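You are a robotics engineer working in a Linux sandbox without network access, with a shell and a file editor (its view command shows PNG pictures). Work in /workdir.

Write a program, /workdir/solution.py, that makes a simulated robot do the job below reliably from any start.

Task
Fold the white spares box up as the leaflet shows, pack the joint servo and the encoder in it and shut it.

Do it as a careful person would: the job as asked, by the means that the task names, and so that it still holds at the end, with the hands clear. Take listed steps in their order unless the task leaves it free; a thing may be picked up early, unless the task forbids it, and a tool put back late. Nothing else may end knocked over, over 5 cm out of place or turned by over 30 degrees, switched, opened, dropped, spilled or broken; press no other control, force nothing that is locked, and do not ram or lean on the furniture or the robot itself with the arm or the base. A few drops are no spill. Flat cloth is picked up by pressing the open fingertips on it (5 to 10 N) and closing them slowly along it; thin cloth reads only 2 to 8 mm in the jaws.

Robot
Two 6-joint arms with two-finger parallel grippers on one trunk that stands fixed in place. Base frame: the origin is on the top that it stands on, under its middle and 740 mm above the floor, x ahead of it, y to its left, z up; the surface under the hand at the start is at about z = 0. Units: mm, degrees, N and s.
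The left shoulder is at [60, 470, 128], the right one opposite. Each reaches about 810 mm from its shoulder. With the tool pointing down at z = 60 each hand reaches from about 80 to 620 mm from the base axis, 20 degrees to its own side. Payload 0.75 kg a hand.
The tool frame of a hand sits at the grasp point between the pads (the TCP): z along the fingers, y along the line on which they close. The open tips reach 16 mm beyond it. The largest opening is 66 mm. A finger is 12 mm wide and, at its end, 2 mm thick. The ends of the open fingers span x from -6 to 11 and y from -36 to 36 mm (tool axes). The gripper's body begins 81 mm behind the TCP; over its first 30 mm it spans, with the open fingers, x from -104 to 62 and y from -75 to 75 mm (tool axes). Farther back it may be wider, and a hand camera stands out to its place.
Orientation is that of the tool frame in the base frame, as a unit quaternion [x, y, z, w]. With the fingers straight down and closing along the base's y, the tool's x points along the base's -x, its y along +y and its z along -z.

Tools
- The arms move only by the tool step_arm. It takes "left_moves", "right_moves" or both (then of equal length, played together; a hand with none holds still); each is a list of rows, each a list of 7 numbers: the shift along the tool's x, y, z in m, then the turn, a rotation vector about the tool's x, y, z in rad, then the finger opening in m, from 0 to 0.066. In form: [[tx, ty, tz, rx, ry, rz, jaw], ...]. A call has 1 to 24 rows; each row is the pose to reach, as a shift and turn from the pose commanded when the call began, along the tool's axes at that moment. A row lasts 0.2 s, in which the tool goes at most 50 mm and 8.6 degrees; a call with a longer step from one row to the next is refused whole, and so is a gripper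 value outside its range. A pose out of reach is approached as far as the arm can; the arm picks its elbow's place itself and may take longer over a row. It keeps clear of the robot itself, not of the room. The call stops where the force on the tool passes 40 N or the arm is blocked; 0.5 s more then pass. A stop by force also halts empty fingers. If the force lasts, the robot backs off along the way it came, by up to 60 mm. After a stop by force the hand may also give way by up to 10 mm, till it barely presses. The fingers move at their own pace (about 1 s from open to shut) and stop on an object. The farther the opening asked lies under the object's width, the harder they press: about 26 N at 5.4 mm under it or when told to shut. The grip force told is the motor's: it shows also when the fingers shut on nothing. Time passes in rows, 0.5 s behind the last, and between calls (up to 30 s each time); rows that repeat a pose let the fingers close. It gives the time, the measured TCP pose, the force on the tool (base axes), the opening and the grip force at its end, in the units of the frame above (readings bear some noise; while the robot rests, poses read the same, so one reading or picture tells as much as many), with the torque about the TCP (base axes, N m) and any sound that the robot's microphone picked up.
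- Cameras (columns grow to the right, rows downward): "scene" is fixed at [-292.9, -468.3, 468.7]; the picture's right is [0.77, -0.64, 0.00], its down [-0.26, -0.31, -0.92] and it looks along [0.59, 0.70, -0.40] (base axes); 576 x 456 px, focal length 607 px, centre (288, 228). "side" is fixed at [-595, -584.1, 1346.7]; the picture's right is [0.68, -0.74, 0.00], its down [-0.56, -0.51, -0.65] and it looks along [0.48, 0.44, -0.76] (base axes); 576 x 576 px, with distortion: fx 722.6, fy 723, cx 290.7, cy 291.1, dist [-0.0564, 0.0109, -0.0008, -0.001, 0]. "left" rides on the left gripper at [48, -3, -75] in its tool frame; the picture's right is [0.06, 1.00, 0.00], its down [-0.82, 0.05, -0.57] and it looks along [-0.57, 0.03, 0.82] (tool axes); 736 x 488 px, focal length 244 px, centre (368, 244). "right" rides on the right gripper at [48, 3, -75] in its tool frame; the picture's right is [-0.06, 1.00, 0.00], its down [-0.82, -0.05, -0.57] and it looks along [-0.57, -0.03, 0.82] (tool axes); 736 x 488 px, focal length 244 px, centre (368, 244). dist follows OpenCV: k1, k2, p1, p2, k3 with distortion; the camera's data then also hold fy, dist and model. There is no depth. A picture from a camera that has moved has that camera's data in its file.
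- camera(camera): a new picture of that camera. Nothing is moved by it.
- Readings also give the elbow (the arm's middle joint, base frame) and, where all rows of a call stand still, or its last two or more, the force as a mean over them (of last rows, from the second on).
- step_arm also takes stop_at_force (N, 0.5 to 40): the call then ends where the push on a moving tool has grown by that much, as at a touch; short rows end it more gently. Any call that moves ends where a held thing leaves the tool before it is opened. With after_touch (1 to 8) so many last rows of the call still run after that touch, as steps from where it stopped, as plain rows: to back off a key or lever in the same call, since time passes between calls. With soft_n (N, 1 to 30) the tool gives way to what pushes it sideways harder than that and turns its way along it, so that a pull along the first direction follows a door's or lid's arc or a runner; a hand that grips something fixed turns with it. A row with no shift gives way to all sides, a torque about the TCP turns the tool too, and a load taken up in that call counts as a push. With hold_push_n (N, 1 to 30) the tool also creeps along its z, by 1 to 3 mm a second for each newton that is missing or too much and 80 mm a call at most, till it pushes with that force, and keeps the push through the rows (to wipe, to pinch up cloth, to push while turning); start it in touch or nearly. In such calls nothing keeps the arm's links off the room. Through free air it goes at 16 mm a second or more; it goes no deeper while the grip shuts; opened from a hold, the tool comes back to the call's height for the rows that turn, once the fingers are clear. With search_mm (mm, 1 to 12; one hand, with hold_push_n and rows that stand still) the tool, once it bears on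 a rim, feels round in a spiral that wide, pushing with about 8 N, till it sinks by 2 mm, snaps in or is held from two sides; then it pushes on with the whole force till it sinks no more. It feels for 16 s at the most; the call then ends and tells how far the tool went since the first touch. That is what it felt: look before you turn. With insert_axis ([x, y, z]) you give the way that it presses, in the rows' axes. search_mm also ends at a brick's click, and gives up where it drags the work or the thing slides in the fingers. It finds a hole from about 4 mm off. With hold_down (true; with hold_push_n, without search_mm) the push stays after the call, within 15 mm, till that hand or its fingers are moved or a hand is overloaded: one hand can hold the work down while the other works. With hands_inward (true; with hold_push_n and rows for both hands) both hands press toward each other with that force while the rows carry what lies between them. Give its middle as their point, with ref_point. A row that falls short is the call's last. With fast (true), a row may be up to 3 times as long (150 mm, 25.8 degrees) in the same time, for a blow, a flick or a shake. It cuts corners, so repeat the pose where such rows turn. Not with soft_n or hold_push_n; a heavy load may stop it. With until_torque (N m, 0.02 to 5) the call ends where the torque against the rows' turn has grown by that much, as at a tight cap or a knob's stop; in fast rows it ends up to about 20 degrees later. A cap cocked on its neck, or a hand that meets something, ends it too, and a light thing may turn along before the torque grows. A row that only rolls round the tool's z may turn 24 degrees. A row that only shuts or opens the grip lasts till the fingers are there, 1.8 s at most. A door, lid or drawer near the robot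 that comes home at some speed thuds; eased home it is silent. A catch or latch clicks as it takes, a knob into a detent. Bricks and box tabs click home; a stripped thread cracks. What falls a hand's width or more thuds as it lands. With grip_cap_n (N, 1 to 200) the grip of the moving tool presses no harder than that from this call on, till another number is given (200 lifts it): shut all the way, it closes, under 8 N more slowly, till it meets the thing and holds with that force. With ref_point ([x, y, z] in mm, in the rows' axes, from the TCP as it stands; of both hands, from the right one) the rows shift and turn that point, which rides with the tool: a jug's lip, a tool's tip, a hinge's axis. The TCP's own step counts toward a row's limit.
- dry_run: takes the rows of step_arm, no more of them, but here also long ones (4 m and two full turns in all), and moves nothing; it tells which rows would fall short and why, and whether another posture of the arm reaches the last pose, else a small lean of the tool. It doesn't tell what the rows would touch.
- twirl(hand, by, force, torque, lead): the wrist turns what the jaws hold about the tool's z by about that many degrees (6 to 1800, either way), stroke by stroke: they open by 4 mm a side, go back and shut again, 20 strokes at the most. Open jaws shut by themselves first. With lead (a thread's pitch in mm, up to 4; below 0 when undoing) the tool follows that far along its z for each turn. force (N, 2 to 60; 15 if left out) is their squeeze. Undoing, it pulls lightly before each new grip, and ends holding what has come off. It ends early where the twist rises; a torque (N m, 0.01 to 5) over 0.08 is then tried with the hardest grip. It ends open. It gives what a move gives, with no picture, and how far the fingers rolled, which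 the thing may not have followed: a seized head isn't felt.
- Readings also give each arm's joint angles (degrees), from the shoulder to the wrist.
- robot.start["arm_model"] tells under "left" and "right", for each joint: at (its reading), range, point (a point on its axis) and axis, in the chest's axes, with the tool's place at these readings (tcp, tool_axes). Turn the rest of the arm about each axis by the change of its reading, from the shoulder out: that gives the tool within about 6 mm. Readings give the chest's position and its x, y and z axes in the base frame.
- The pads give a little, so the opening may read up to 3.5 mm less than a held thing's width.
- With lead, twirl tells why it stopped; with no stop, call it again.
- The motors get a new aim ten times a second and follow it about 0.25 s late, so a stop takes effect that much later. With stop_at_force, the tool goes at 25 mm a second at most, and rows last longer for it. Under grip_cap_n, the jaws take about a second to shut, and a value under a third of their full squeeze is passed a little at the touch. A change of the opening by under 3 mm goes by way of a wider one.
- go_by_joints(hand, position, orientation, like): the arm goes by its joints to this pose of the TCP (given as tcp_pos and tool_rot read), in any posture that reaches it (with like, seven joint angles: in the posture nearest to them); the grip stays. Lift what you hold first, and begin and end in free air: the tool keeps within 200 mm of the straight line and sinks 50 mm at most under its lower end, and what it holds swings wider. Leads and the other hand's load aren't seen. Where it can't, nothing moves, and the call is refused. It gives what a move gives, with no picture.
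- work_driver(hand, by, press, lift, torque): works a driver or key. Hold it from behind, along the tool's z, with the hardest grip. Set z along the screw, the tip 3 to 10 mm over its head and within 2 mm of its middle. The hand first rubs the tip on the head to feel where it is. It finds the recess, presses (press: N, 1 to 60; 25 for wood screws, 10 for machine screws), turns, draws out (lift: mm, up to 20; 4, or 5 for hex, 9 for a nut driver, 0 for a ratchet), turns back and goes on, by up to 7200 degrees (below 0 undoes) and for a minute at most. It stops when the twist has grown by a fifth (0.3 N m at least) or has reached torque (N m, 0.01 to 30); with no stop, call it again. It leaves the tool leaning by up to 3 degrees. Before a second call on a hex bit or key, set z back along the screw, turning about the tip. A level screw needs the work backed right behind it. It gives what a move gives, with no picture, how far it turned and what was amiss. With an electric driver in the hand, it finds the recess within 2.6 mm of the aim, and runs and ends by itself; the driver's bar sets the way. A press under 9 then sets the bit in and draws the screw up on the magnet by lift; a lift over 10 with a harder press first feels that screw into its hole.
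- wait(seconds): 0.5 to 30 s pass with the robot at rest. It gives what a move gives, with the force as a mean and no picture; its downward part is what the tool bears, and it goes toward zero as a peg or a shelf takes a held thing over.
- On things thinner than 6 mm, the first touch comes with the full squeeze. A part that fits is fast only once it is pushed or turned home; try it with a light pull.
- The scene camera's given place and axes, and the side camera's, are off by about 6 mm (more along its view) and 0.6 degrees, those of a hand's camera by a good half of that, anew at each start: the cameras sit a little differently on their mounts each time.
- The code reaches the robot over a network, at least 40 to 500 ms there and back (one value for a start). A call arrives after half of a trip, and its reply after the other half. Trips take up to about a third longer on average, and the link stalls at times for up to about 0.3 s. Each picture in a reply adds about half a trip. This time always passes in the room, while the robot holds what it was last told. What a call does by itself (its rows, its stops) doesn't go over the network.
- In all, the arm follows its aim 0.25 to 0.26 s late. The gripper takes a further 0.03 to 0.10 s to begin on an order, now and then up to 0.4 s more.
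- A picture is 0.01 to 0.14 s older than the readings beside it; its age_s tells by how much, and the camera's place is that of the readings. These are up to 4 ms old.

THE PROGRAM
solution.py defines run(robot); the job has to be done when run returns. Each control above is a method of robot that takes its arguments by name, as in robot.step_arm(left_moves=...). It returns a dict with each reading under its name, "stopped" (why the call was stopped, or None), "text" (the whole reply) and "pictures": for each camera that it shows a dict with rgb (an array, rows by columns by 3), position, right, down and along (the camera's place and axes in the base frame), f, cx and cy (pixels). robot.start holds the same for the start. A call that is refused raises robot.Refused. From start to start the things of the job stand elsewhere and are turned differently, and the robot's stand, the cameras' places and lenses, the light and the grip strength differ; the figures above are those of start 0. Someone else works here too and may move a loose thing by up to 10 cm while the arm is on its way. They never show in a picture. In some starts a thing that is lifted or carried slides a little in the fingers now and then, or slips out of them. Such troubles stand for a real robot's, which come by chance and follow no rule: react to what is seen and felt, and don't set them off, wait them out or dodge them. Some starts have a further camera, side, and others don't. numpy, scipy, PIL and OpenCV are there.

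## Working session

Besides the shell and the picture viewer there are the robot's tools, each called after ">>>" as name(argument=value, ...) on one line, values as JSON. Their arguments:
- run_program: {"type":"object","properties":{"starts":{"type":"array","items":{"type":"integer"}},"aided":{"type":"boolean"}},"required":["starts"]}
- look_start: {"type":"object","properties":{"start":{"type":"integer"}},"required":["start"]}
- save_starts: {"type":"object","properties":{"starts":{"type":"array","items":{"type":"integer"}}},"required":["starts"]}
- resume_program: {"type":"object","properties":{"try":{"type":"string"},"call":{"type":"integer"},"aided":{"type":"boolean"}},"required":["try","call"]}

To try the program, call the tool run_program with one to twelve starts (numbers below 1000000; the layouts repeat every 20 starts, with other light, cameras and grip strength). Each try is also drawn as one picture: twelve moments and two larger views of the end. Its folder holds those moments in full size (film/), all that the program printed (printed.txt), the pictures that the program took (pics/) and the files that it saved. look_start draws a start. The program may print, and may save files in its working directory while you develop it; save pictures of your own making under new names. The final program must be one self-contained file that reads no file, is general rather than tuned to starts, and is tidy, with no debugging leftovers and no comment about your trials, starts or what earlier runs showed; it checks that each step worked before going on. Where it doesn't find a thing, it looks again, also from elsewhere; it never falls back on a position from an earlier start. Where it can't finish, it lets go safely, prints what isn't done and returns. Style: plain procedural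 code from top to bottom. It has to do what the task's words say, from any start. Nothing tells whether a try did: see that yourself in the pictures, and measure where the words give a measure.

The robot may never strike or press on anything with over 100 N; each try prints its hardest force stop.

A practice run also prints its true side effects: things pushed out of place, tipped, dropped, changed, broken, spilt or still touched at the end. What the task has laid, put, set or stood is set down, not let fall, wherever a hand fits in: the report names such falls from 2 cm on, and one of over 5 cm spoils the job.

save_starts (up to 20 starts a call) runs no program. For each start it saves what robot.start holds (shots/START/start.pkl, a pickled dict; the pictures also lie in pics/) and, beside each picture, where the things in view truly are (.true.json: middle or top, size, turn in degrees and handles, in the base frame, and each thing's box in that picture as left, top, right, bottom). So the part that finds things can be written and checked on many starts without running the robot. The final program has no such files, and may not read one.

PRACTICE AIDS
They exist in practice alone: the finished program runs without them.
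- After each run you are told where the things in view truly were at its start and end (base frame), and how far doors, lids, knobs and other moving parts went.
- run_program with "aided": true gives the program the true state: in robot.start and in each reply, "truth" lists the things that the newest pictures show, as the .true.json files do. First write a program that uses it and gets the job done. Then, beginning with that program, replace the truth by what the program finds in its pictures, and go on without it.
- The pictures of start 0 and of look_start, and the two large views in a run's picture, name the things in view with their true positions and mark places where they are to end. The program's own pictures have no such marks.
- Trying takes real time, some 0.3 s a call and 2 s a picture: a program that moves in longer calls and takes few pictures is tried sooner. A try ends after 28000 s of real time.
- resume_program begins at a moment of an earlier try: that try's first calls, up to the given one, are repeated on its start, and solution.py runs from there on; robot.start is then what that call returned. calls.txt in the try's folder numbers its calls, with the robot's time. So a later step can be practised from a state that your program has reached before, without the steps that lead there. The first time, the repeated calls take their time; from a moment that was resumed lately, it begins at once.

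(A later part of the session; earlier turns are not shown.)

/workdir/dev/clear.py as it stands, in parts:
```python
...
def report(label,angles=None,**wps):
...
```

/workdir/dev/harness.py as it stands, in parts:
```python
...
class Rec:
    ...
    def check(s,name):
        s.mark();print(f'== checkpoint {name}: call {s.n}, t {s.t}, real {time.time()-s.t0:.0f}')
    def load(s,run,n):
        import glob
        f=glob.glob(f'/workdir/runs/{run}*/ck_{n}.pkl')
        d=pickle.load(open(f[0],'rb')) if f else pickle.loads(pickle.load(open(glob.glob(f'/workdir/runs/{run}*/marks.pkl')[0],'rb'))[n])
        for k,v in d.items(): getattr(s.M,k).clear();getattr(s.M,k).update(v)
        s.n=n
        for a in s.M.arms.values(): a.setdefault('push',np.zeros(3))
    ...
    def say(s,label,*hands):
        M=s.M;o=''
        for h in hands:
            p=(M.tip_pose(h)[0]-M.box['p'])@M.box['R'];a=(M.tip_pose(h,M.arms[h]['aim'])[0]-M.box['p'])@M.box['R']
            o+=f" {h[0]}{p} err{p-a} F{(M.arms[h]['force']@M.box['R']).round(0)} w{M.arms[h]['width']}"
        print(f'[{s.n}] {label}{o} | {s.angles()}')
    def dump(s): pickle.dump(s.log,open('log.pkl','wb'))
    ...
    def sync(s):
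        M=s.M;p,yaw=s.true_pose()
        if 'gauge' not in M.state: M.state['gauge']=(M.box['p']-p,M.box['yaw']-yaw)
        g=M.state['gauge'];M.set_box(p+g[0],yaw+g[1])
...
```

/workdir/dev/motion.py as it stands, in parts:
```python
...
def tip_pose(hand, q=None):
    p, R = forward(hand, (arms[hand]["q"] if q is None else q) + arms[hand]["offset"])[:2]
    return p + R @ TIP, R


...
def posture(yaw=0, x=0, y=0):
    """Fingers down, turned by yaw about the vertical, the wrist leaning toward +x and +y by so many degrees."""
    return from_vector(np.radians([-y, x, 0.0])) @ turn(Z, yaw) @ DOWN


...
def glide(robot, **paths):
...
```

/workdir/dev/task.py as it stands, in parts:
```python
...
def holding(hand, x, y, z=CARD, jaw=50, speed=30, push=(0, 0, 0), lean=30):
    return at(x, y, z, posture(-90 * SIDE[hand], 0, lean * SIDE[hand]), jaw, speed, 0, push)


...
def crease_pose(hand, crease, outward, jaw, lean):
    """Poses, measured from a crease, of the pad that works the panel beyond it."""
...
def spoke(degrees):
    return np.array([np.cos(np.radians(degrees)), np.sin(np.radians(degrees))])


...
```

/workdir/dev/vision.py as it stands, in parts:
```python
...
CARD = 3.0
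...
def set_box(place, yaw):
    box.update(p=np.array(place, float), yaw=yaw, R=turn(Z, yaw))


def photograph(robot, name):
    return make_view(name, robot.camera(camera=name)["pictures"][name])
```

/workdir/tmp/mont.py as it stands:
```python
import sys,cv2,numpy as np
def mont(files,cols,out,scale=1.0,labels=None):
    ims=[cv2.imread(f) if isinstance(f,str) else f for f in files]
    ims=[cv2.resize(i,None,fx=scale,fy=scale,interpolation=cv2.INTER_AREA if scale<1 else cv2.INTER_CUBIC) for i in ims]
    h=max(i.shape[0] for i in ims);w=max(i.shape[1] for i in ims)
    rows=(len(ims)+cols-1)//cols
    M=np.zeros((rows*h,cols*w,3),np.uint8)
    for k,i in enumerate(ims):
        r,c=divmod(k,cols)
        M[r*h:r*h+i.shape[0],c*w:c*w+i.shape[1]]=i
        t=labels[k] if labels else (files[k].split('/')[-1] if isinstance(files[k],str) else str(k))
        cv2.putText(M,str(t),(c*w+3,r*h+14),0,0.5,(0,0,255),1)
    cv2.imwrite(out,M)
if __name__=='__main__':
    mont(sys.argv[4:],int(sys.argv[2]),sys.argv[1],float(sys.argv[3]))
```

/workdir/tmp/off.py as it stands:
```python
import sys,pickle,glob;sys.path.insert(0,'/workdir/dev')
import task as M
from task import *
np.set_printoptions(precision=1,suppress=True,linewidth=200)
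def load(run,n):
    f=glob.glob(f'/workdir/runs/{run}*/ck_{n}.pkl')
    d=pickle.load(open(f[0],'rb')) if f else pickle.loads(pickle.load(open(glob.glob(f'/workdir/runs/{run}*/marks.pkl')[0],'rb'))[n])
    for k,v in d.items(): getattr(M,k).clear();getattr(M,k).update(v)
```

View /workdir/tmp/m1.png

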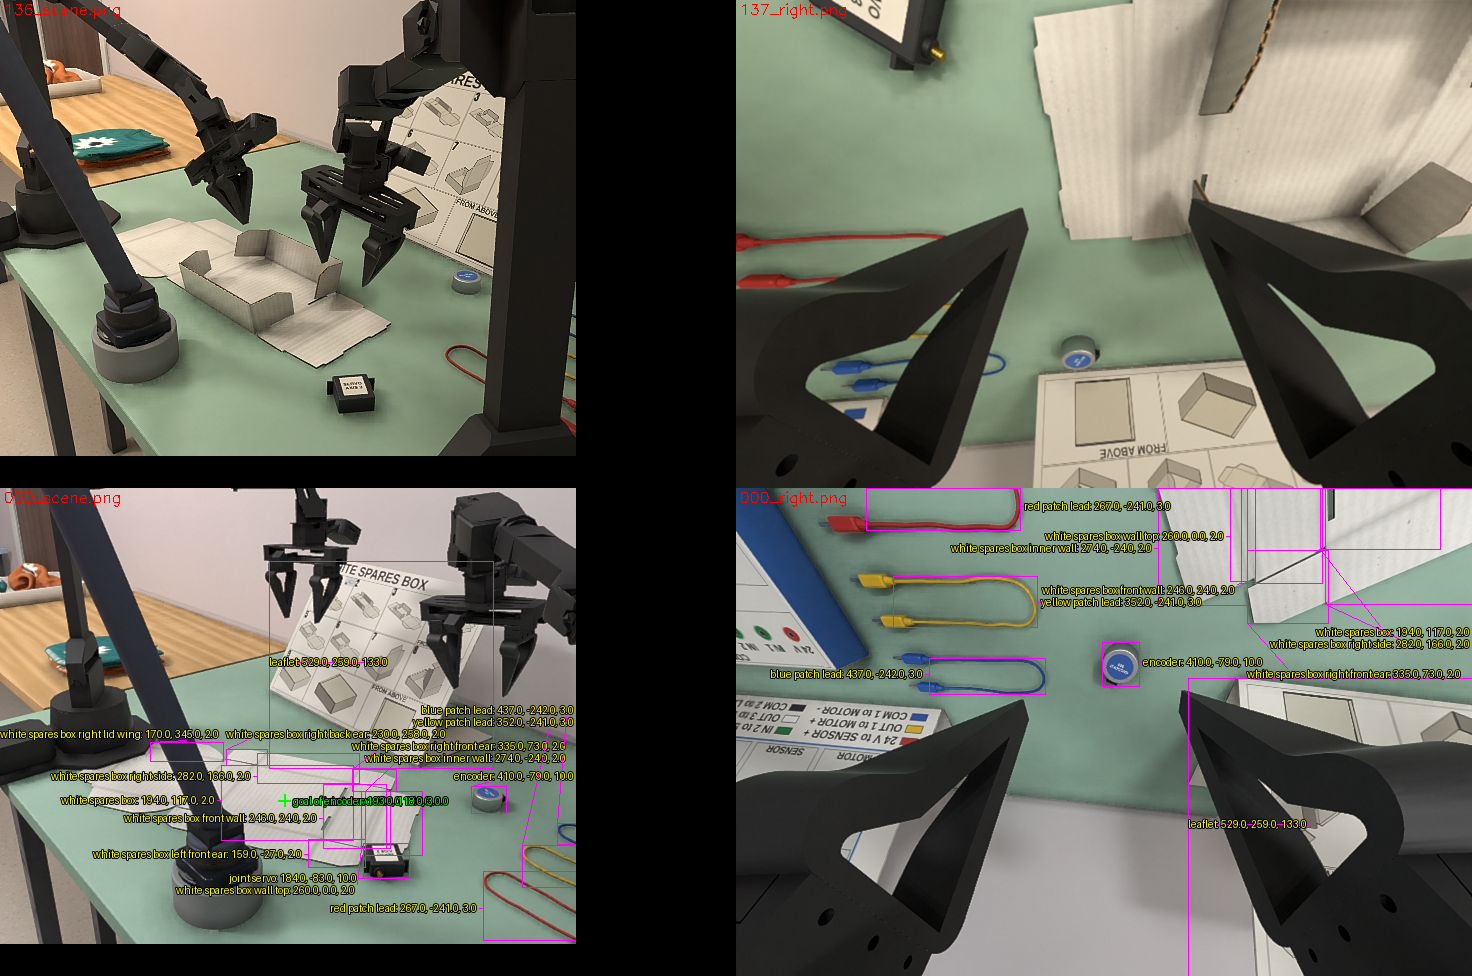

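```bash
cd /workdir; cat > solution.py <<'EOF'
import sys; sys.path.insert(0,'/workdir/dev')
import task as M
from task import *
from harness import Rec
def run(robot):
    robot=Rec(robot,M); robot.load('035',117); robot.sync()
    def P(y,z,lean,jaw,speed=40,push=(0,0,0)):
        return at(0,y,z,posture(0,0,-lean),jaw,speed,jaw/2,push)
    glide(robot,right=[P(-165,120,25,50,120),P(-160,76,50,50,100)]);robot.say('start','right')
    for y,z,lean,jaw in ((-110,80,50,50),(-70,80,50,50),(-55,78,48,50),(-45,62,35,48),(-43,45,20,45),(-45,25,5,41),(-45,14,0,41)):
        glide(robot,right=[P(y,z,lean,jaw)]);robot.say(str((y,z)),'right')
    photograph(robot,'scene');photograph(robot,'right');photograph(robot,'left')
    for jaw in (30,20,12,0):
        glide(robot,grip_cap_n=200,right=[P(-85+jaw if jaw>10 else -79.6,14,0,jaw)]*3);robot.say(str(jaw),'right')
    photograph(robot,'scene');photograph(robot,'right');photograph(robot,'left')
    glide(robot,right=[P(-65,14,0,30)]*3+[P(-65,90,0,30)]);robot.say('rest','right','left')
    photograph(robot,'scene');photograph(robot,'right');photograph(robot,'left')
    robot.dump()
EOF
cat > tmp/c2.py <<'EOF'
from off import *
load('035',117)
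from clear import *
H=at(0,30,3,posture(0,0,35),0)
def P(y,z,lean,jaw): return at(0,y,z,posture(0,0,-lean),jaw,40,jaw/2)
for a in ((-165,120,25,50),(-160,76,50,50),(-55,78,48,50),(-43,45,20,45),(-45,14,0,41),(-65,90,0,30)):
    report(str(a),None,left=H,right=P(*a))
EOF
cd tmp; python c2.py
```

```text
(-165, 120, 25, 50): l[q [ 61  11 129  63  16  12] cam-pole 140 zmin 41 leaf 286] r[q [ 53  -5 121  20  49  35] finger-pole 219 zmin 167 leaf 260] rail-finger 187
(-160, 76, 50, 50): l[q [ 61  11 129  63  16  12] cam-pole 140 zmin 41 leaf 286] r[q [ 43   2 139  81  38 -32] finger-pole 209 zmin 63 leaf 307] rail-finger 189
(-55, 78, 48, 50): l[q [ 61  11 129  63  16  12] cam-pole 140 zmin 41 leaf 286] r[q [ 58  12 122  76  28 -14] cam-pole 152 zmin 70 leaf 294] rail-finger 90
(-43, 45, 20, 45): l[q [ 61  11 129  63  16  12] cam-pole 140 zmin 41 leaf 286] r[q [ 67  20 101  12  43  52] cam-pole 130 zmin 104 leaf 282] rail-rail 59
(-45, 14, 0, 41): l[q [ 61  11 129  63  16  12] cam-pole 140 zmin 41 leaf 286] r[q [71 31 84 -3 66 65] cam-pole 123 zmin 103 leaf 283] rail-rail 15
(-65, 90, 0, 30): l[q [ 61  11 129  63  16  12] cam-pole 140 zmin 41 leaf 286] r[q [70 24 81 -3 76 65] cam-pole 140 zmin 179 leaf 245] rail-rail 59
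```

>>> resume_program(try="035_start11", call=117, aided=true)

```text
start 11: the program crashed; ended at 322 s after 7 calls; force stops 1, the hardest at 40 N; side effects: spares box is still touched; spares box inner is still touched; picture: runs/036_start11/film.png
truly, at the start (base frame, mm): white spares box middle [225.0, 24.0, 2.0], turned 18.0 degrees; joint servo middle [158.0, -214.0, 10.0], turned -31.0 degrees; white spares box inside top [225.0, 25.0, 3.0], turned 18.0 degrees; encoder middle [461.0, -129.0, 10.0], turned -26.0 degrees; white spares box right side middle [322.0, 55.0, 2.0], turned to -0.0 degrees (shut 90.0, open 0.0); white spares box right front ear middle [354.0, -48.0, 2.0], turned to -0.0 degrees (shut 90.0, open 0.0); white spares box right back ear middle [289.0, 155.0, 2.0], turned to 0.0 degrees (shut 90.0, open 0.0); white spares box front wall middle [258.0, -77.0, 2.0], turned to -0.0 degrees (shut 90.0, open 0.0); white spares box wall top middle [266.0, -104.0, 2.0], turned to -0.0 degrees (shut 90.0, open 0.0); white spares box back wall middle [193.0, 125.0, 2.0], turned to -0.0 degrees (shut 90.0, open 0.0); white spares box inner wall middle [275.0, -130.0, 2.0], turned to 0.0 degrees (shut 90.0, open 0.0); leaflet middle [607.0, 26.0, 133.0], turned -90.0 degrees; red patch lead middle [317.0, -291.0, 3.0]; white spares box left side middle [129.0, -7.0, 2.0], turned to -0.0 degrees (shut 90.0, open 0.0); white spares box right lid wing middle [248.0, 252.0, 2.0], turned to 0.0 degrees (shut 90.0, open 0.0); white spares box left front ear middle [162.0, -109.0, 2.0], turned to -0.0 degrees (shut 90.0, open 0.0)
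truly, at the end (base frame, mm): white spares box middle [213.0, 41.0, 2.0], turned 6.0 degrees; joint servo middle [158.0, -214.0, 10.0], turned -31.0 degrees; white spares box inside top [212.0, 43.0, 3.0], turned 6.0 degrees; encoder middle [461.0, -129.0, 10.0], turned -26.0 degrees; white spares box inner wall middle [218.0, -8.0, 60.0], turned to 57.6 degrees (shut 90.0, open 0.0); white spares box wall top middle [221.0, -34.0, 54.0], turned to 18.7 degrees (shut 90.0, open 0.0); white spares box front wall middle [221.0, -37.0, 26.0], turned to 95.4 degrees (shut 90.0, open 0.0); white spares box right front ear middle [276.0, -20.0, 32.0], turned to 111.4 degrees (shut 90.0, open 0.0); white spares box back wall middle [201.0, 147.0, 2.0], turned to 0.2 degrees (shut 90.0, open 0.0); white spares box right back ear middle [260.0, 131.0, 32.0], turned to 77.9 degrees (shut 90.0, open 0.0); white spares box left front ear middle [164.0, -31.0, 32.0], turned to 112.6 degrees (shut 90.0, open 0.0); white spares box left back ear middle [147.0, 118.0, 32.0], turned to 78.4 degrees (shut 90.0, open 0.0); white spares box right side middle [295.0, 50.0, 25.0], turned to 75.6 degrees (shut 90.0, open 0.0); white spares box left side middle [130.0, 32.0, 25.0], turned to 75.3 degrees (shut 90.0, open 0.0); white spares box lid middle [190.0, 247.0, 2.0], turned to -0.2 degrees (shut 90.0, open 0.0); white spares box right lid wing middle [280.0, 260.0, 2.0], turned to 0.5 degrees (shut 90.0, open 0.0)
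truly, parts that move: white spares box right side turns from 90 (shut) to 0 (open) degrees: -0 at the start, -0 to 75.6 on the way, 75.6 at the end; white spares box right front ear turns from 90 (shut) to 0 (open) degrees: -0 at the start, -0 to 111.4 on the way, 111.4 at the end; white spares box right back ear turns from 90 (shut) to 0 (open) degrees: 0 at the start, 0 to 78.3 on the way, 77.9 at the end; white spares box front wall turns from 90 (shut) to 0 (open) degrees: -0 at the start, -0.1 to 95.4 on the way, 95.4 at the end; white spares box wall top turns from 90 (shut) to 0 (open) degrees: -0 at the start, -1.4 to 18.7 on the way, 18.7 at the end; white spares box back wall turns from 90 (shut) to 0 (open) degrees: -0 at the start, -0 to 0.2 on the way, 0.2 at the end; white spares box inner wall turns from 90 (shut) to 0 (open) degrees: 0 at the start, -0.2 to 57.6 on the way, 57.6 at the end; white spares box left side turns from 90 (shut) to 0 (open) degrees: -0 at the start, -0 to 81 on the way, 75.3 at the end
[118] start r[   0.1 -175.4   58.6] err[0.1 0.7 1.7] F[-2.  0. -0.] w49.8 | box[212, 41, 2],6,t0 IW=29 RBE=78 WT=1 LBE=78 RS=72 LS=77 FW=40 RFE=78 LFE=78
[119] (-110, 80) r[   0.2 -125.8   61.5] err[0.2 0.3 0.6] F[1. 1. 0.] w50.0 | box[212, 41, 2],6,t0 IW=34 WT=3 FW=60 RBE=78 LBE=78 RFE=78 LFE=80 RS=72 LS=76
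[120] (-70, 80) r[  0.6 -87.7  61.7] err[ 0.6 -1.6  0.8] F[-2. -1. -1.] w50.0 | box[212, 41, 1],6,t0 WT=6 IW=43 FW=81 RFE=86 RBE=78 LFE=87 LBE=78 RS=71 LS=76
[121] (-55, 78) r[  0.8 -72.5  60.6] err[ 0.8 -0.8  1.2] F[-1.  0.  0.] w50.0 | box[212, 41, 1],6,t0 WT=6 IW=40 FW=93 RFE=98 RBE=78 LFE=100 LBE=78 RS=72 LS=76
[122] (-45, 62) r[  1.  -64.9  54.2] err[ 1.  -0.2  6. ] F[-3. -3.  2.] w47.8 | box[212, 41, 1],6,t0 WT=13 IW=55 FW=95 RFE=106 RBE=78 LFE=108 LBE=78 RS=74 LS=76
[123] (-43, 45) r[  1.8 -63.5  55.7] err[ 1.8  0.6 18.4] F[ -8. -16.  12.] w44.1 | box[213, 41, 1],6,t0 WT=18 IW=57 FW=95 RFE=109 RBE=78 LFE=111 LBE=78 RS=75 LS=75
Traceback (most recent call last):
  File "solution.py", line 11, in run
    glide(robot,right=[P(y,z,lean,jaw)]);robot.say(str((y,z)),'right')
    ~~~~~^^^^^^^^^^^^^^^^^^^^^^^^^^^^^^^
  File "/workdir/dev/motion.py", line 176, in glide
    raise Trouble(hitches[0])
motion.Trouble: stopped in row 4 (right hand): the force on the tool passed its limit at 40 N (the readings are from after the stop); the commanded pose is now the measured one
```

```bash
cd /workdir
cat > solution.py <<'EOF'
import sys; sys.path.insert(0,'/workdir/dev')
import task as M
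from task import *
from harness import Rec
def run(robot):
    robot=Rec(robot,M); robot.load('036',119); robot.sync()
    def P(y,z,lean,jaw,speed=30,push=(0,0,0)):
        return at(0,y,z,posture(0,0,-lean),jaw,speed,jaw/2,push)
    for y,z,lean,jaw,f in ((-68,86,50,50,0),(-59,74,45,50,3),(-56,62,35,46,5),(-56,52,25,40,7),(-58,41,15,33,7),(-63,27,5,23,7),(-70,20,0,15,5)):
        glide(robot,right=[P(y,z,lean,jaw,30,(0,0,-f))]);robot.say(str((y,z)),'right')
        if tip_pose('right')[0][2]-tip_pose('right',arms['right']['aim'])[0][2]>10: break
    photograph(robot,'scene');photograph(robot,'right');photograph(robot,'left')
    robot.dump()
EOF
```

```text
(no output)
```

>>> resume_program(try="036_start11", call=119, aided=true)

```text
start 11: the program ran to its end; ended at 322 s after 7 calls; force stops 0; side effects: spares box is still touched; spares box inner is still touched; spares box right back ear is still touched; picture: runs/037_start11/film.png
truly, at the start (base frame, mm): white spares box middle [225.0, 24.0, 2.0], turned 18.0 degrees; joint servo middle [158.0, -214.0, 10.0], turned -31.0 degrees; white spares box inside top [225.0, 25.0, 3.0], turned 18.0 degrees; encoder middle [461.0, -129.0, 10.0], turned -26.0 degrees; white spares box right side middle [322.0, 55.0, 2.0], turned to -0.0 degrees (shut 90.0, open 0.0); white spares box right front ear middle [354.0, -48.0, 2.0], turned to -0.0 degrees (shut 90.0, open 0.0); white spares box right back ear middle [289.0, 155.0, 2.0], turned to 0.0 degrees (shut 90.0, open 0.0); white spares box front wall middle [258.0, -77.0, 2.0], turned to -0.0 degrees (shut 90.0, open 0.0); white spares box wall top middle [266.0, -104.0, 2.0], turned to -0.0 degrees (shut 90.0, open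 0.0); white spares box back wall middle [193.0, 125.0, 2.0], turned to -0.0 degrees (shut 90.0, open 0.0); white spares box inner wall middle [275.0, -130.0, 2.0], turned to 0.0 degrees (shut 90.0, open 0.0); leaflet middle [607.0, 26.0, 133.0], turned -90.0 degrees; red patch lead middle [317.0, -291.0, 3.0]; white spares box left side middle [129.0, -7.0, 2.0], turned to -0.0 degrees (shut 90.0, open 0.0); white spares box right lid wing middle [248.0, 252.0, 2.0], turned to 0.0 degrees (shut 90.0, open 0.0); white spares box left front ear middle [162.0, -109.0, 2.0], turned to -0.0 degrees (shut 90.0, open 0.0)
truly, at the end (base frame, mm): white spares box middle [212.0, 41.0, 1.0], turned 6.0 degrees; joint servo middle [158.0, -214.0, 10.0], turned -31.0 degrees; white spares box inside top [212.0, 43.0, 3.0], turned 6.0 degrees; encoder middle [461.0, -129.0, 10.0], turned -26.0 degrees; white spares box wall top middle [222.0, -42.0, 54.0], turned to 10.0 degrees (shut 90.0, open 0.0); white spares box inner wall middle [219.0, -18.0, 61.0], turned to 73.7 degrees (shut 90.0, open 0.0); white spares box front wall middle [221.0, -41.0, 26.0], turned to 87.4 degrees (shut 90.0, open 0.0); white spares box right front ear middle [275.0, -26.0, 33.0], turned to 98.3 degrees (shut 90.0, open 0.0); white spares box back wall middle [201.0, 147.0, 2.0], turned to 0.1 degrees (shut 90.0, open 0.0); white spares box left front ear middle [168.0, -42.0, 32.0], turned to 91.4 degrees (shut 90.0, open 0.0); white spares box right back ear middle [260.0, 131.0, 32.0], turned to 78.0 degrees (shut 90.0, open 0.0); white spares box left back ear middle [148.0, 118.0, 31.0], turned to 78.4 degrees (shut 90.0, open 0.0); white spares box right side middle [295.0, 50.0, 25.0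], turned to 74.9 degrees (shut 90.0, open 0.0); white spares box left side middle [131.0, 32.0, 26.0], turned to 76.8 degrees (shut 90.0, open 0.0); white spares box lid middle [190.0, 247.0, 2.0], turned to -0.1 degrees (shut 90.0, open 0.0); white spares box right lid wing middle [280.0, 260.0, 2.0], turned to 0.5 degrees (shut 90.0, open 0.0)
truly, parts that move: white spares box right side turns from 90 (shut) to 0 (open) degrees: -0 at the start, -0 to 74.9 on the way, 74.9 at the end; white spares box right front ear turns from 90 (shut) to 0 (open) degrees: -0 at the start, -0 to 99.3 on the way, 98.3 at the end; white spares box right back ear turns from 90 (shut) to 0 (open) degrees: 0 at the start, 0 to 78.2 on the way, 78 at the end; white spares box front wall turns from 90 (shut) to 0 (open) degrees: -0 at the start, -0 to 88.4 on the way, 87.4 at the end; white spares box wall top turns from 90 (shut) to 0 (open) degrees: -0 at the start, -0 to 11.4 on the way, 10 at the end; white spares box back wall turns from 90 (shut) to 0 (open) degrees: -0 at the start, -0 to 0.1 on the way, 0.1 at the end; white spares box inner wall turns from 90 (shut) to 0 (open) degrees: 0 at the start, 0 to 73.7 on the way, 73.7 at the end; white spares box left side turns from 90 (shut) to 0 (open) degrees: -0 at the start, -0 to 77.3 on the way, 76.8 at the end
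[120] (-68, 86) r[  0.6 -84.6  66.4] err[ 0.6 -0.6 -0.4] F[ 2. -0. -1.] w50.0 | box[212, 41, 1],6,t0 IW=36 WT=4 FW=85 RFE=88 RBE=78 LBE=78 LFE=88 RS=71 LS=76
[121] (-59, 74) r[  0.5 -77.7  56. ] err[ 0.5 -1.1 -0.3] F[ 1. -2.  3.] w51.0 | box[212, 41, 1],6,t0 WT=10 IW=58 FW=83 RFE=88 LFE=88 RBE=78 LBE=78 RS=72 LS=76
[122] (-56, 62) r[  0.6 -73.7  53.7] err[0.6 1.2 4.9] F[1. 1. 8.] w47.0 | box[212, 41, 1],6,t0 WT=11 IW=66 FW=86 RFE=95 LFE=89 RBE=78 LBE=78 RS=73 LS=76
[123] (-56, 52) r[  0.9 -70.3  54.7] err[ 0.9  3.8 11.2] F[-0.  3. 12.] w41.7 | box[212, 41, 1],6,t0 WT=10 IW=72 FW=88 RFE=99 LFE=93 RBE=78 LBE=78 RS=74 LS=77
```

```bash
cd /workdir; ls runs/037_start11/pics; python tmp/mont.py tmp/m1.png 2 1.0 runs/037_start11/pics/*.png
```

```text
166_scene.json
166_scene.png
167_right.json
167_right.png
168_left.json
168_left.png
```

View /workdir/tmp/m1.png

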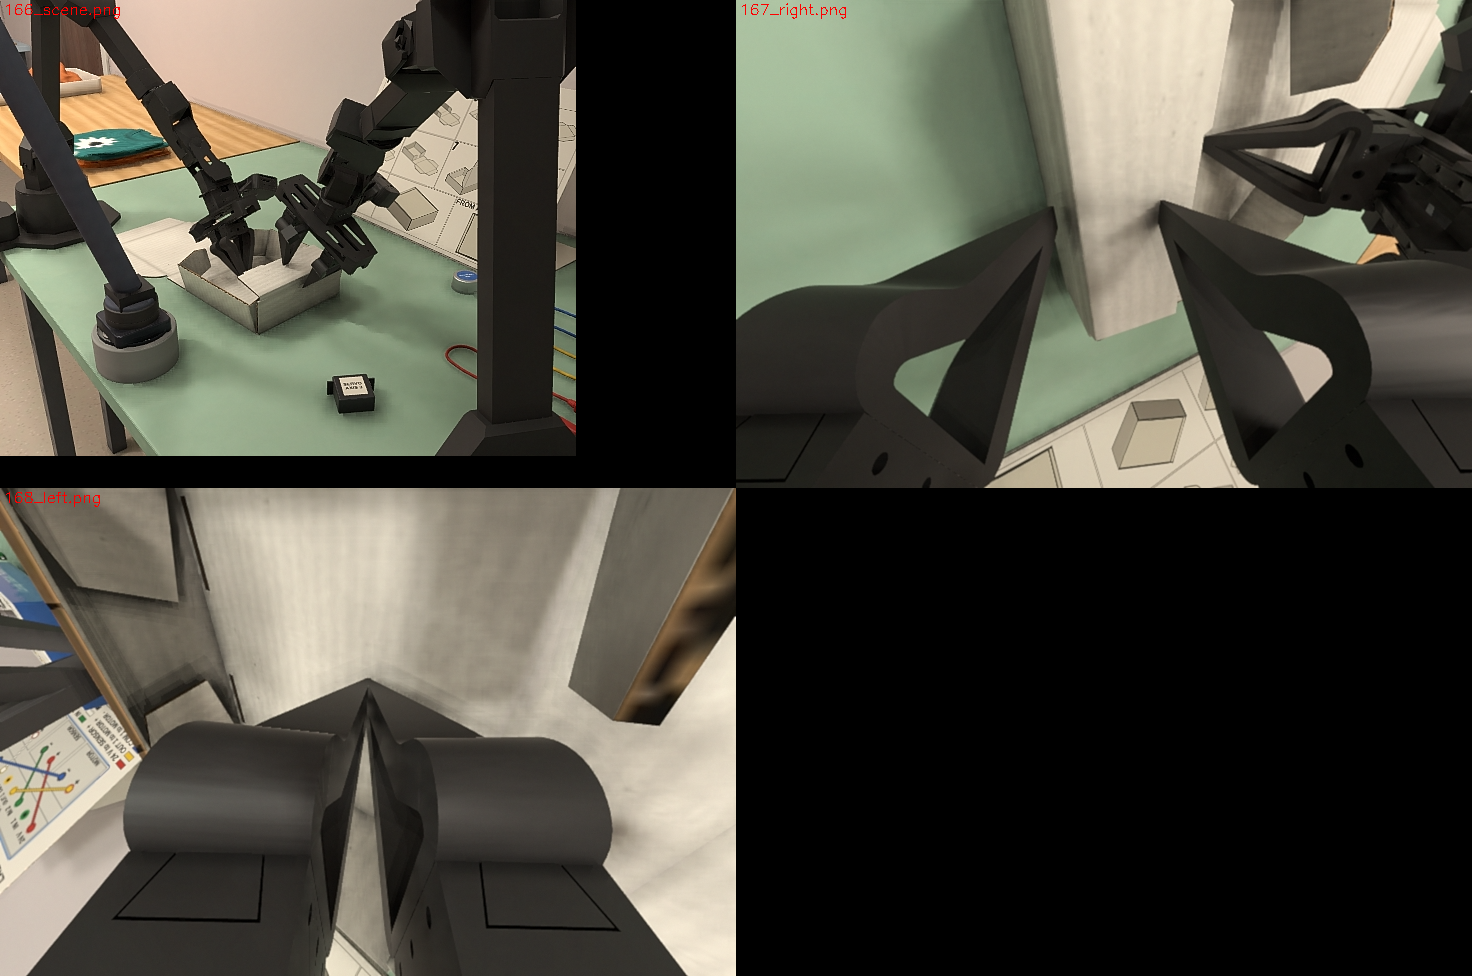

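```bash
cd /workdir; cat runs/030_start11/solution.py; cat runs/030_start11/printed.txt; cat runs/034_start11/solution.py; cat runs/034_start11/printed.txt
```

```text
import sys; sys.path.insert(0,'/workdir/dev')
import task as M
from task import *
from harness import Rec
def run(robot):
    robot=Rec(robot,M); robot.load('007',44); robot.sync()
    for s,yy,rest in ((1,0,4),(-1,55,15)):
        c,u=np.array([76.5*s,yy]),(s,0)
        pose=crease_pose('left',c,u,66,-5)
        glide(robot,left=[pose(55,90,speed=200,away=25),pose(55,75,speed=200)],right=[holding('right',-20*s,-50,90,speed=200)])
        glide(robot,right=hold('right',-20*s,yy))
        fold_up(robot,'left',c,u,48.9,140,rest)
        glide(robot,right=unhold('right',-20*s,yy)+[holding('right',0,-70,100,speed=200)],left=[at(60*s,80,100,posture(-90,0,25),30,200)]); robot.sync()
    robot.check('sides')
    for hand,sy in (('left',1),('right',-1)):
        h=other(hand)
        glide(robot,**{hand:[at(0,130*sy,100,posture(0,0,15*sy),0,200)],h:[holding(h,0,-60*sy,100,speed=200)]})
        glide(robot,**{h:hold(h,0,-20*sy,60)})
        for sx,rest in((1,1),(-1,6)):
            fold_ear(robot,hand,sx,robot.ang('right side' if sx>0 else 'left side'),150,rest)
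        if sy>0: glide(robot,**{h:unhold(h,0,-20*sy,60)})
        robot.sync()
    robot.check('ears')
    robot.dump()
[49] raised l[81.2  3.3 23. ] err[-3.9  3.3 -5.8] F[15. -4. -0.] w65.9 | box[205, 43, 2],6,t0 RS=23
    radius 42.6 angle 28.3
[50] left l[99.2 -0.1 26.7] err[-0.5 -0.1 -1.3] F[ 1. -1. -0.] w65.9 | box[205, 43, 2],6,t0 RS=6
[53] raised l[91.2 -0.  29.2] err[-5.1 -0.  -0.2] F[ 5.  2. -2.] w31.7 | box[204, 43, 2],6,t0 RS=38
    radius 45.7 angle 48.4
[54] folded l[34.2  1.5 31.2] err[-0.8  0.4  2.9] F[4. 1. 5.] w30.5 r[-27.6   0.6   6.2] err[-7.6  0.6  0.2] F[-1.  3. 20.] w49.7 | box[204, 43, 2],6,t0 RS=129
[56] rest l[86.3  0.5 83.5] err[ 0.1 -0.6  1.2] F[ 1. -2. -1.] w30.0 | box[204, 43, 2],6,t0 RS=75
[62] raised l[-77.2  56.1  26.6] err[ 7.9  1.1 -2.2] F[-8.  1. -2.] w64.3 | box[211, 40, 2],6,t0 LS=7 RS=75
    radius 40.5 angle 36.0
[63] left l[-99.6  56.2  26.8] err[ 0.   1.2 -1.2] F[ 1.  4. -2.] w65.9 | box[211, 40, 2],6,t0 LS=7 RS=75
[66] raised l[-96.   55.7  26.9] err[-0.   0.7 -1.6] F[-9.  2. -2.] w31.9 | box[211, 40, 2],6,t0 LS=37 RS=75
    radius 48.3 angle 43.2
[67] folded l[-36.3  56.3  28.2] err[-1.3  0.2 -0.1] F[-4.  1. -0.] w30.7 r[23.7 51.7  6.5] err[ 3.7 -3.3  0.5] F[ 4.  3. 18.] w49.6 | box[211, 40, 1],6,t0 LBE=-2 LS=135 RS=75 LFE=-2
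[69] rest l[-85.5  55.9  83.7] err[ 0.7 -0.2  1.3] F[ 1. -3.  0.] w30.3 | box[211, 40, 2],6,t0 RS=75 LBE=-1 LS=80 LFE=-1
== checkpoint sides: call 70, t 173.0, real 162
Traceback (most recent call last):
  File "solution.py", line 20, in run
    fold_ear(robot,hand,sx,robot.ang('right side' if sx>0 else 'left side'),150,rest)
    ~~~~~~~~^^^^^^^^^^^^^^^^^^^^^^^^^^^^^^^^^^^^^^^^^^^^^^^^^^^^^^^^^^^^^^^^^^^^^^^^^
  File "/workdir/dev/task.py", line 154, in fold_ear
    glide(robot, **{hand: [behind(0, 20, 45, speed=200), behind(0, 20, speed=120)] + [behind(a, force=2) for a in np.linspace(0, angle, 8)[1:]]})
    ~~~~~^^^^^^^^^^^^^^^^^^^^^^^^^^^^^^^^^^^^^^^^^^^^^^^^^^^^^^^^^^^^^^^^^^^^^^^^^^^^^^^^^^^^^^^^^^^^^^^^^^^^^^^^^^^^^^^^^^^^^^^^^^^^^^^^^^^^^^^^
  File "/workdir/dev/motion.py", line 176, in glide
    raise Trouble(hitches[0])
motion.Trouble: stopped in row 14 (left hand): the force on the tool passed its limit at 40 N (the readings are from after the stop); the commanded pose is now the measured one
import sys; sys.path.insert(0,'/workdir/dev')
import task as M
from task import *
from harness import Rec
def run(robot):
    robot=Rec(robot,M); robot.load('030',70); robot.sync()
    for hand,sy,hy in (('left',1,-40),('right',-1,114)):
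        h=other(hand)
        glide(robot,**{hand:[at(0,130*sy,100,posture(-90*sy,0,15*sy),36,200)],h:[holding(h,0,hy-20*sy,100,speed=200)]})
        glide(robot,**{h:hold(h,0,hy,60)})
        for sx in(1,-1):
            fold_ear(robot,hand,sx,robot.ang('right side' if sx>0 else 'left side'),150)
        glide(robot,**{h:unhold(h,0,hy,60)})
        robot.sync()
    robot.check('ears')
    c,u=np.array([0,-135.6]),(0,-1)
    glide(robot,right=[crease_pose('right',c,u,66,-5)(57,90,speed=200)],left=[holding('left',0,10,90,60,150)]+hold('left',0,10,60))
    robot.check('held')
    a=raise_edge(robot,'right',c,u,50.3,0)
    glide(robot,right=[crease_pose('right',c,u,66,-7)(*place) for place in ((44,26),(57,24))]);robot.say('rest')
    a=raise_edge(robot,'right',c,u,50.3,6)
    robot.check('raised')
    pose=crease_pose('right',np.array([0,-83.1]),u,30,-10)
    for out,z in ((75,45),(55,62),(35,72),(15,78),(-5,80),(-20,78)):
        glide(robot,right=[pose(out,z,(-3,1))]);robot.say(str((out,z)),'right')
    glide(robot,right=[pose(15,80),pose(70,70),pose(80,130)]);robot.say('rest','right')
    robot.check('curled')
    robot.dump()
[77] rest l[48.8 81.1 92.7] err[-0.4  0.9 -0.5] F[-2.  3. -3.] w24.1 | box[210, 40, 2],6,t0 RBE=79 LS=80 RS=75 LFE=-1 LBE=-1
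[82] rest l[-48.1  81.2  93. ] err[ 1.   1.  -0.2] F[-0.  3. -2.] w24.3 | box[210, 40, 2],6,t0 LBE=79 LS=81 RS=75 LFE=-1 RBE=79
[90] rest r[ 48.6 -82.4  94.4] err[-0.6  0.7  1.2] F[-2. -1. -3.] w24.1 | box[210, 40, 2],6,t0 LBE=78 RBE=79 RFE=79 RS=75 LS=81
[95] rest r[-49.7 -84.   94.7] err[-0.6 -0.8  1.5] F[-1. -1. -1.] w24.0 | box[210, 40, 2],6,t0 LBE=78 RBE=79 LFE=78 LS=81 RFE=79
== checkpoint ears: call 96, t 262.5, real 142
== checkpoint held: call 98, t 271.8, real 151
[101] raised r[   1.4 -143.4   27.7] err[ 1.4  2.  -1.8] F[ -2. -17.   4.] w66.6 | box[211, 43, 1],6,t0 IW=15 WT=14 RFE=79 LS=81 RS=75 LFE=78 LBE=78 RBE=79
    radius 47.9 angle 31.2
[102] rest | box[211, 43, 1],6,t0 LS=81 RS=75 LBE=78 RBE=79 RFE=79 LFE=78
[105] raised r[  -0.1 -145.4   36. ] err[-0.1 11.   3.1] F[2. 4. 0.] w30.2 | box[211, 43, 1],6,t0 LS=81 RS=75 LBE=78 RFE=79 RBE=79 LFE=78
    radius 45.8 angle 57.4
== checkpoint raised: call 105, t 289.1, real 176
[106] (75, 45) r[  -0.1 -138.4   51.2] err[-0.1  4.9  3.6] F[3. 3. 1.] w30.2 | box[211, 43, 2],6,t0 LS=81 RS=75 LBE=78 RFE=79 RBE=79 LFE=78
[107] (55, 62) r[   0.6 -118.3   68.4] err[0.6 5.1 3.8] F[ 0.  1. -0.] w30.2 | box[211, 43, 2],6,t0 RFE=79 LS=81 RS=75 LBE=78 LFE=78 RBE=79
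[108] (35, 72) r[ -0.3 -99.7  79. ] err[-0.3  3.6  4.4] F[ 1.  0. -0.] w30.2 | box[211, 43, 2],6,t0 LS=81 RS=75 RFE=79 LBE=78 LFE=78 RBE=79
[109] (15, 78) r[ -1.  -79.2  84.6] err[-1.   4.1  4. ] F[ 0. -0.  0.] w30.2 | box[211, 43, 2],6,t0 LS=81 RS=75 RFE=79 LBE=78 RBE=79 LFE=78
[110] (-5, 80) r[  0.3 -58.9  86.9] err[0.3 4.5 4.3] F[ 1.  2. -0.] w30.2 | box[211, 43, 2],6,t0 LS=81 RS=75 LBE=78 RBE=79 RFE=79 LFE=78
[111] (-20, 78) r[  1.8 -49.7  86.2] err[ 1.8 -1.4  5.6] F[ -6. -21.  -2.] w26.9 | box[211, 43, 1],6,t0 LS=81 RS=75 LBE=78 RBE=79 RFE=79 LFE=78
[112] rest r[   0.6 -147.9  133.2] err[0.6 0.5 0.6] F[3. 4. 1.] w30.1 | box[211, 43, 2],6,t0 LS=81 RS=75 LBE=78 RBE=79 LFE=78 RFE=79
== checkpoint curled: call 112, t 303.9, real 198
```

```bash
cd /workdir/tmp; cat > c3.py <<'EOF'
from off import *
load('007',44)
from clear import *
set_box([208,40,0],0)
for s,yy in ((1,0),(-1,55)):
  for hx,jaw,lean,away in ((20,50,30,25),(30,20,40,30),(30,0,45,25),(35,0,40,35)):
    c,u=np.array([76.5*s,yy]),(s,0)
    pose=crease_pose('left',c,u,30,-10)
    for name,wp in (('155',pose(-36,20,away=away)),):
        report(f'{s} {hx,jaw,lean,away} {name}',{'right side':90} if s<0 else {},left=wp,right=holding('right',-hx*s,yy,3,jaw,lean=lean))
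EOF
python c3.py
```

```text
1 (20, 50, 30, 25) 155: l[q [ 57  20 106  34  45 -55] rail-pole 151 zmin 72 leaf 279 cam-back wall 70 finger-right side 37] r[q [ 74  27 101  17  26 -33] rail-pole 75 zmin 49 leaf 223 cam-front wall 47 finger-left side 26] rail-d405 1
1 (30, 20, 40, 30) 155: l[q [ 56  19 110  43  41 -64] rail-pole 154 zmin 64 leaf 281 cam-back wall 62 finger-right side 36] r[q [ 74  25 110  53  13 -68] rail-pole 65 zmin 31 leaf 220 cam-front wall 30 finger-left side 29] finger-finger 18
1 (30, 0, 45, 25) 155: l[q [ 57  20 106  34  45 -55] rail-pole 151 zmin 72 leaf 279 cam-back wall 70 finger-right side 37] r[q [  73   24  114   91   13 -106] rail-pole 65 zmin 22 leaf 223 cam-front wall 21 finger-left side 37] finger-finger 27
1 (35, 0, 40, 35) 155: l[q [ 54  18 113  53  38 -76] rail-pole 158 zmin 55 leaf 284 cam-back wall 54 finger-right side 36] r[q [ 74  24 110  53  13 -67] rail-pole 60 zmin 31 leaf 215 cam-front wall 30 finger-left side 34] finger-finger 31
-1 (20, 50, 30, 25) 155: l[q [ 72   4 129  -6  22  -6] rail-pole 104 zmin 72 leaf 188 cam-lid 71 finger-back wall 25] r[q [ 71  37  82  15  34 -31] rail-pole 114 zmin 49 leaf 263 rail-right side 27 finger-right side 6] rail-d405 1
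-1 (30, 20, 40, 30) 155: l[q [ 71   3 133  -3  14  -9] rail-pole 110 zmin 64 leaf 188 cam-lid 62 finger-back wall 25] r[q [ 69  35  91  37  22 -55] rail-pole 118 zmin 31 leaf 280 rail-right side 15 finger-right side 7] finger-finger 18
-1 (30, 0, 45, 25) 155: l[q [ 72   4 129  -6  22  -6] rail-pole 104 zmin 72 leaf 188 cam-lid 71 finger-back wall 25] r[q [ 68  34  95  58  19 -76] rail-pole 117 zmin 22 leaf 283 rail-right side 9 finger-right side 12] finger-finger 27
-1 (35, 0, 40, 35) 155: l[q [ 70   3 137  12   7 -24] rail-pole 116 zmin 55 leaf 188 cam-lid 54 finger-back wall 25] r[q [ 68  35  90  37  23 -55] rail-pole 123 zmin 31 leaf 285 rail-right side 15 finger-right side 11] finger-finger 31
```

```bash
cd /workdir; cat > solution.py <<'EOF'
import sys; sys.path.insert(0,'/workdir/dev')
import task as M
from task import *
from harness import Rec
def run(robot):
    robot=Rec(robot,M); robot.load('007',44); robot.sync()
    width=48.9
    for s,yy,force,wait in ((1,0,12,3),(-1,55,12,12)):
        c,u=np.array([76.5*s,yy]),(s,0)
        pose=crease_pose('left',c,u,66,-5)
        H=lambda z,speed=30,push=(0,0,0):holding('right',-26*s,yy,z,0,speed,push,40)
        glide(robot,left=[pose(55,90,speed=200,away=25),pose(55,75,speed=200)],right=[holding('right',-26*s,-50,100,0,200,lean=40)])
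        glide(robot,right=[H(90,200),H(16,120),H(4),H(4,push=(5*s,0,-19))],left=[pose(width+7,14,speed=120)])
        glide(robot,left=[pose(width+7,0,speed=30),pose(width+7,0,(0,-8))])
        glide(robot,left=[pose(width,0,(-12,-4),15)]);robot.say('pull','left','right')
        for a in (15,30,45):
            glide(robot,left=[pose(*(width*spoke(a)),-11*spoke(a)+4*spoke(a+90),20)]);robot.say(str(a),'left')
        glide(robot,left=[pose(*width*spoke(35)),pose(57,30)]);robot.say('rest','left','right')
        pose=crease_pose('left',c,u,30,-10)
        glide(robot,left=[pose(width+7,14),pose(width+7,0,speed=30),pose(width+7,0,(0,-4))])
        glide(robot,left=[pose(width-3,0,(-7,-2),15)]);robot.say('in','left')
        glide(robot,left=[pose(*((width-4)*spoke(a)-[0,6]),-6*spoke(a)+4*spoke(a+90),20) for a in (20,35,50)]);robot.say('raised','left')
        def behind(a,force=5):
            place=0.8*width*spoke(a)+CARD/2*(spoke(a-90)+[0,1])
            return pose(*place,force*spoke(a+90),away=25*min(1,(a-45)/60))
        glide(robot,left=[pose(0.42*width,0.7*width,(-5,0),away=8)]+[behind(a) for a in (90,110,130)]);robot.say('130','left','right')
        glide(robot,left=[behind(150,force)]);robot.say('150','left','right')
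        glide(robot,left=[behind(160,force+3)]);robot.say('160','left','right')
        robot.wait(seconds=wait);robot.say('waited')
        glide(robot,left=[behind(a,0) for a in (130,100,75)]+[pose(0.5*width,80,speed=120,away=25)]);robot.say('rest','left')
        glide(robot,right=[H(4),H(16,60),H(90,150),holding('right',0,-70,100,0,200)],left=[at(60*s,80,100,posture(-90,0,25),30,200)]); robot.sync();robot.say('up')
    robot.check('sides')
    robot.dump()
EOF
```

```text
(no output)
```

>>> resume_program(try="037_start11", call=44, aided=true)

```text
start 11: the program ran to its end; ended at 181 s after 34 calls; force stops 0; side effects: none; picture: runs/038_start11/film.png
truly, at the start (base frame, mm): white spares box middle [225.0, 24.0, 2.0], turned 18.0 degrees; joint servo middle [158.0, -214.0, 10.0], turned -31.0 degrees; white spares box inside top [225.0, 25.0, 3.0], turned 18.0 degrees; encoder middle [461.0, -129.0, 10.0], turned -26.0 degrees; white spares box right side middle [322.0, 55.0, 2.0], turned to -0.0 degrees (shut 90.0, open 0.0); white spares box right front ear middle [354.0, -48.0, 2.0], turned to -0.0 degrees (shut 90.0, open 0.0); white spares box right back ear middle [289.0, 155.0, 2.0], turned to 0.0 degrees (shut 90.0, open 0.0); white spares box front wall middle [258.0, -77.0, 2.0], turned to -0.0 degrees (shut 90.0, open 0.0); white spares box wall top middle [266.0, -104.0, 2.0], turned to -0.0 degrees (shut 90.0, open 0.0); white spares box back wall middle [193.0, 125.0, 2.0], turned to -0.0 degrees (shut 90.0, open 0.0); white spares box inner wall middle [275.0, -130.0, 2.0], turned to 0.0 degrees (shut 90.0, open 0.0); leaflet middle [607.0, 26.0, 133.0], turned -90.0 degrees; red patch lead middle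 [317.0, -291.0, 3.0]; white spares box left side middle [129.0, -7.0, 2.0], turned to -0.0 degrees (shut 90.0, open 0.0); white spares box right lid wing middle [248.0, 252.0, 2.0], turned to 0.0 degrees (shut 90.0, open 0.0); white spares box left front ear middle [162.0, -109.0, 2.0], turned to -0.0 degrees (shut 90.0, open 0.0)
truly, at the end (base frame, mm): white spares box middle [208.0, 43.0, 2.0], turned 6.0 degrees; joint servo middle [158.0, -214.0, 10.0], turned -31.0 degrees; white spares box inside top [208.0, 45.0, 3.0], turned 6.0 degrees; encoder middle [461.0, -129.0, 10.0], turned -26.0 degrees; white spares box left back ear middle [108.0, 134.0, 27.0], turned to -34.8 degrees (shut 90.0, open 0.0); white spares box front wall middle [219.0, -63.0, 2.0], turned to 0.0 degrees (shut 90.0, open 0.0); white spares box left side middle [134.0, 36.0, 26.0], turned to 94.3 degrees (shut 90.0, open 0.0); white spares box wall top middle [222.0, -90.0, 2.0], turned to 0.2 degrees (shut 90.0, open 0.0); white spares box right front ear middle [312.0, -48.0, 26.0], turned to -37.9 degrees (shut 90.0, open 0.0); white spares box back wall middle [198.0, 149.0, 2.0], turned to 0.0 degrees (shut 90.0, open 0.0); white spares box left front ear middle [126.0, -67.0, 27.0], turned to -39.0 degrees (shut 90.0, open 0.0); white spares box right side middle [284.0, 51.0, 26.0], turned to 91.3 degrees (shut 90.0, open 0.0); white spares box inner wall middle [224.0, -118.0, 2.0], turned to 0.0 degrees (shut 90.0, open 0.0); white spares box left lid wing middle [97.0, 243.0, 2.0], turned to 0.2 degrees (shut 90.0, open 0.0); white spares box right back ear middle [291.0, 152.0, 26.0], turned to -38.0 degrees (shut 90.0, open 0.0); white spares box lid middle [188.0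, 249.0, 2.0], turned to -0.0 degrees (shut 90.0, open 0.0)
truly, parts that move: white spares box right side turns from 90 (shut) to 0 (open) degrees: -0 at the start, -0 to 159.4 on the way, 91.3 at the end; white spares box right front ear turns from 90 (shut) to 0 (open) degrees: -0 at the start, -73.4 to 0.1 on the way, -37.9 at the end; white spares box right back ear turns from 90 (shut) to 0 (open) degrees: 0 at the start, -73.4 to 0.2 on the way, -38 at the end; white spares box front wall turns from 90 (shut) to 0 (open) degrees: -0 at the start, -0 to -0 on the way, 0 at the end; white spares box wall top turns from 90 (shut) to 0 (open) degrees: -0 at the start, -0 to 0.2 on the way, 0.2 at the end; white spares box back wall turns from 90 (shut) to 0 (open) degrees: -0 at the start, -0.1 to 0.3 on the way, 0 at the end; white spares box inner wall turns from 90 (shut) to 0 (open) degrees: 0 at the start, 0 to 0 on the way, 0 at the end; white spares box left side turns from 90 (shut) to 0 (open) degrees: -0 at the start, -0 to 157.9 on the way, 94.3 at the end
 box[210, 44, 2],6,t0 RS=131
[57] 150 l[30.3  1.8 28.4] err[1.7 0.7 3.7] F[10. -3. 11.] w31.4 r[-28.    1.2   6.4] err[-2.   1.2  2.4] F[-6.  0. 20.] w0.2 | box[210, 44, 1],6,t0 RS=144 RBE=-19 RFE=-19
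[58] 160 l[28.3  1.8 24.9] err[2.8 0.7 6.2] F[ 8.  1. 17.] w31.3 r[-28.    1.2   6.4] err[-2.   1.2  2.4] F[-5.  0. 21.] w0.2 | box[210, 44, 1],6,t0 RS=150 RBE=-39 RFE=-39
[59] waited | box[210, 44, 1],6,t0 RS=159 RBE=-73 RFE=-73
[60] rest l[87.8 -1.  82.8] err[ 1.6 -2.1  0.4] F[ 2. -3. -1.] w29.9 | box[210, 44, 2],6,t0 RS=91 RBE=-38 RFE=-38
[61] up | box[210, 44, 2],6,t0 RBE=-38 RS=91 RFE=-38
[65] pull l[-95.2  54.6   2.2] err[-2.7 -0.4 -0.7] F[-14.   2.   3.] w66.2 r[23.2 54.4  7. ] err[-2.8 -0.6  3. ] F[ 9.  7. 21.] w0.2 | box[208, 43, 2],6,t0 RS=91 RBE=-38 RFE=-38
[66] 15 l[-94.   54.6  13.7] err[-3.2 -0.4 -1.9] F[-14.  -3.  -4.] w66.3 | box[208, 43, 2],6,t0 LS=14 RS=91 RBE=-38 RFE=-38
[67] 30 l[-89.8  54.7  24.7] err[-3.9 -0.3 -2.6] F[-15.   1.  -0.] w66.3 | box[208, 43, 1],6,t0 LS=28 RS=91 RBE=-38 RFE=-38
[68] 45 l[-82.2  54.7  35.9] err[-4.  -0.3 -1.5] F[-12.  -3.   5.] w66.2 | box[208, 42, 1],6,t0 LS=44 RS=91 RBE=-38 RFE=-38
[69] rest l[-99.2  57.2  30.8] err[ 1.5  2.2 -2.1] F[-0.  1. -2.] w66.2 r[23.3 53.8  6.7] err[-2.7 -1.2  2.7] F[ 9.  5. 20.] w0.2 | box[208, 42, 1],6,t0 LS=18 RS=91 RBE=-38 RFE=-38
[71] in l[-111.2   53.7    2.3] err[-3.6 -1.3 -0.3] F[-11.  -6.   1.] w31.5 | box[208, 42, 1],6,t0 LS=8 RS=91 RBE=-38 RFE=-38
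[72] raised l[-92.9  54.   33.3] err[-2.3 -1.   2.3] F[-8.  4.  1.] w31.4 | box[208, 42, 1],6,t0 LS=54 RS=91 RBE=-38 RFE=-38
[73] 130 l[-39.   56.4  33.3] err[-1.2  0.3 -1.5] F[-6. -1.  1.] w31.2 r[22.9 53.7  6.7] err[-3.1 -1.3  2.7] F[ 8.  3. 20.] w0.2 | box[208, 42, 1],6,t0 RS=91 LS=135 RBE=-38 RFE=-38
[74] 150 l[-33.6  56.5  28.4] err[-5.   0.4  3.7] F[-11.   1.  12.] w31.7 r[22.8 53.6  6.7] err[-3.2 -1.4  2.7] F[ 8.  4. 20.] w0.2 | box[208, 42, 1],6,t0 LBE=-22 RS=91 LS=145 RBE=-38 RFE=-38 LFE=-22
[75] 160 l[-29.8  56.4  21.9] err[-4.3  0.3  3.2] F[-9. -1. 16.] w31.4 r[22.8 53.6  6.7] err[-3.2 -1.4  2.7] F[ 8.  4. 20.] w0.2 | box[208, 42, 1],6,t0 LBE=-60 RS=91 LS=156 RBE=-38 LFE=-60 RFE=-38
[76] waited | box[208, 42, 1],6,t0 LBE=-62 RS=91 LS=158 RBE=-38 LFE=-69 RFE=-38
[77] rest l[-86.2  54.4  81.4] err[-0.  -1.7 -0.9] F[-0. -2. -1.] w29.5 | box[208, 42, 1],6,t0 RS=91 LBE=-35 RBE=-38 LS=94 RFE=-38 LFE=-39
[78] up | box[208, 43, 2],6,t0 LBE=-35 LS=94 RFE=-38 LFE=-39 RS=91 RBE=-38
== checkpoint sides: call 78, t 180.9, real 146
```

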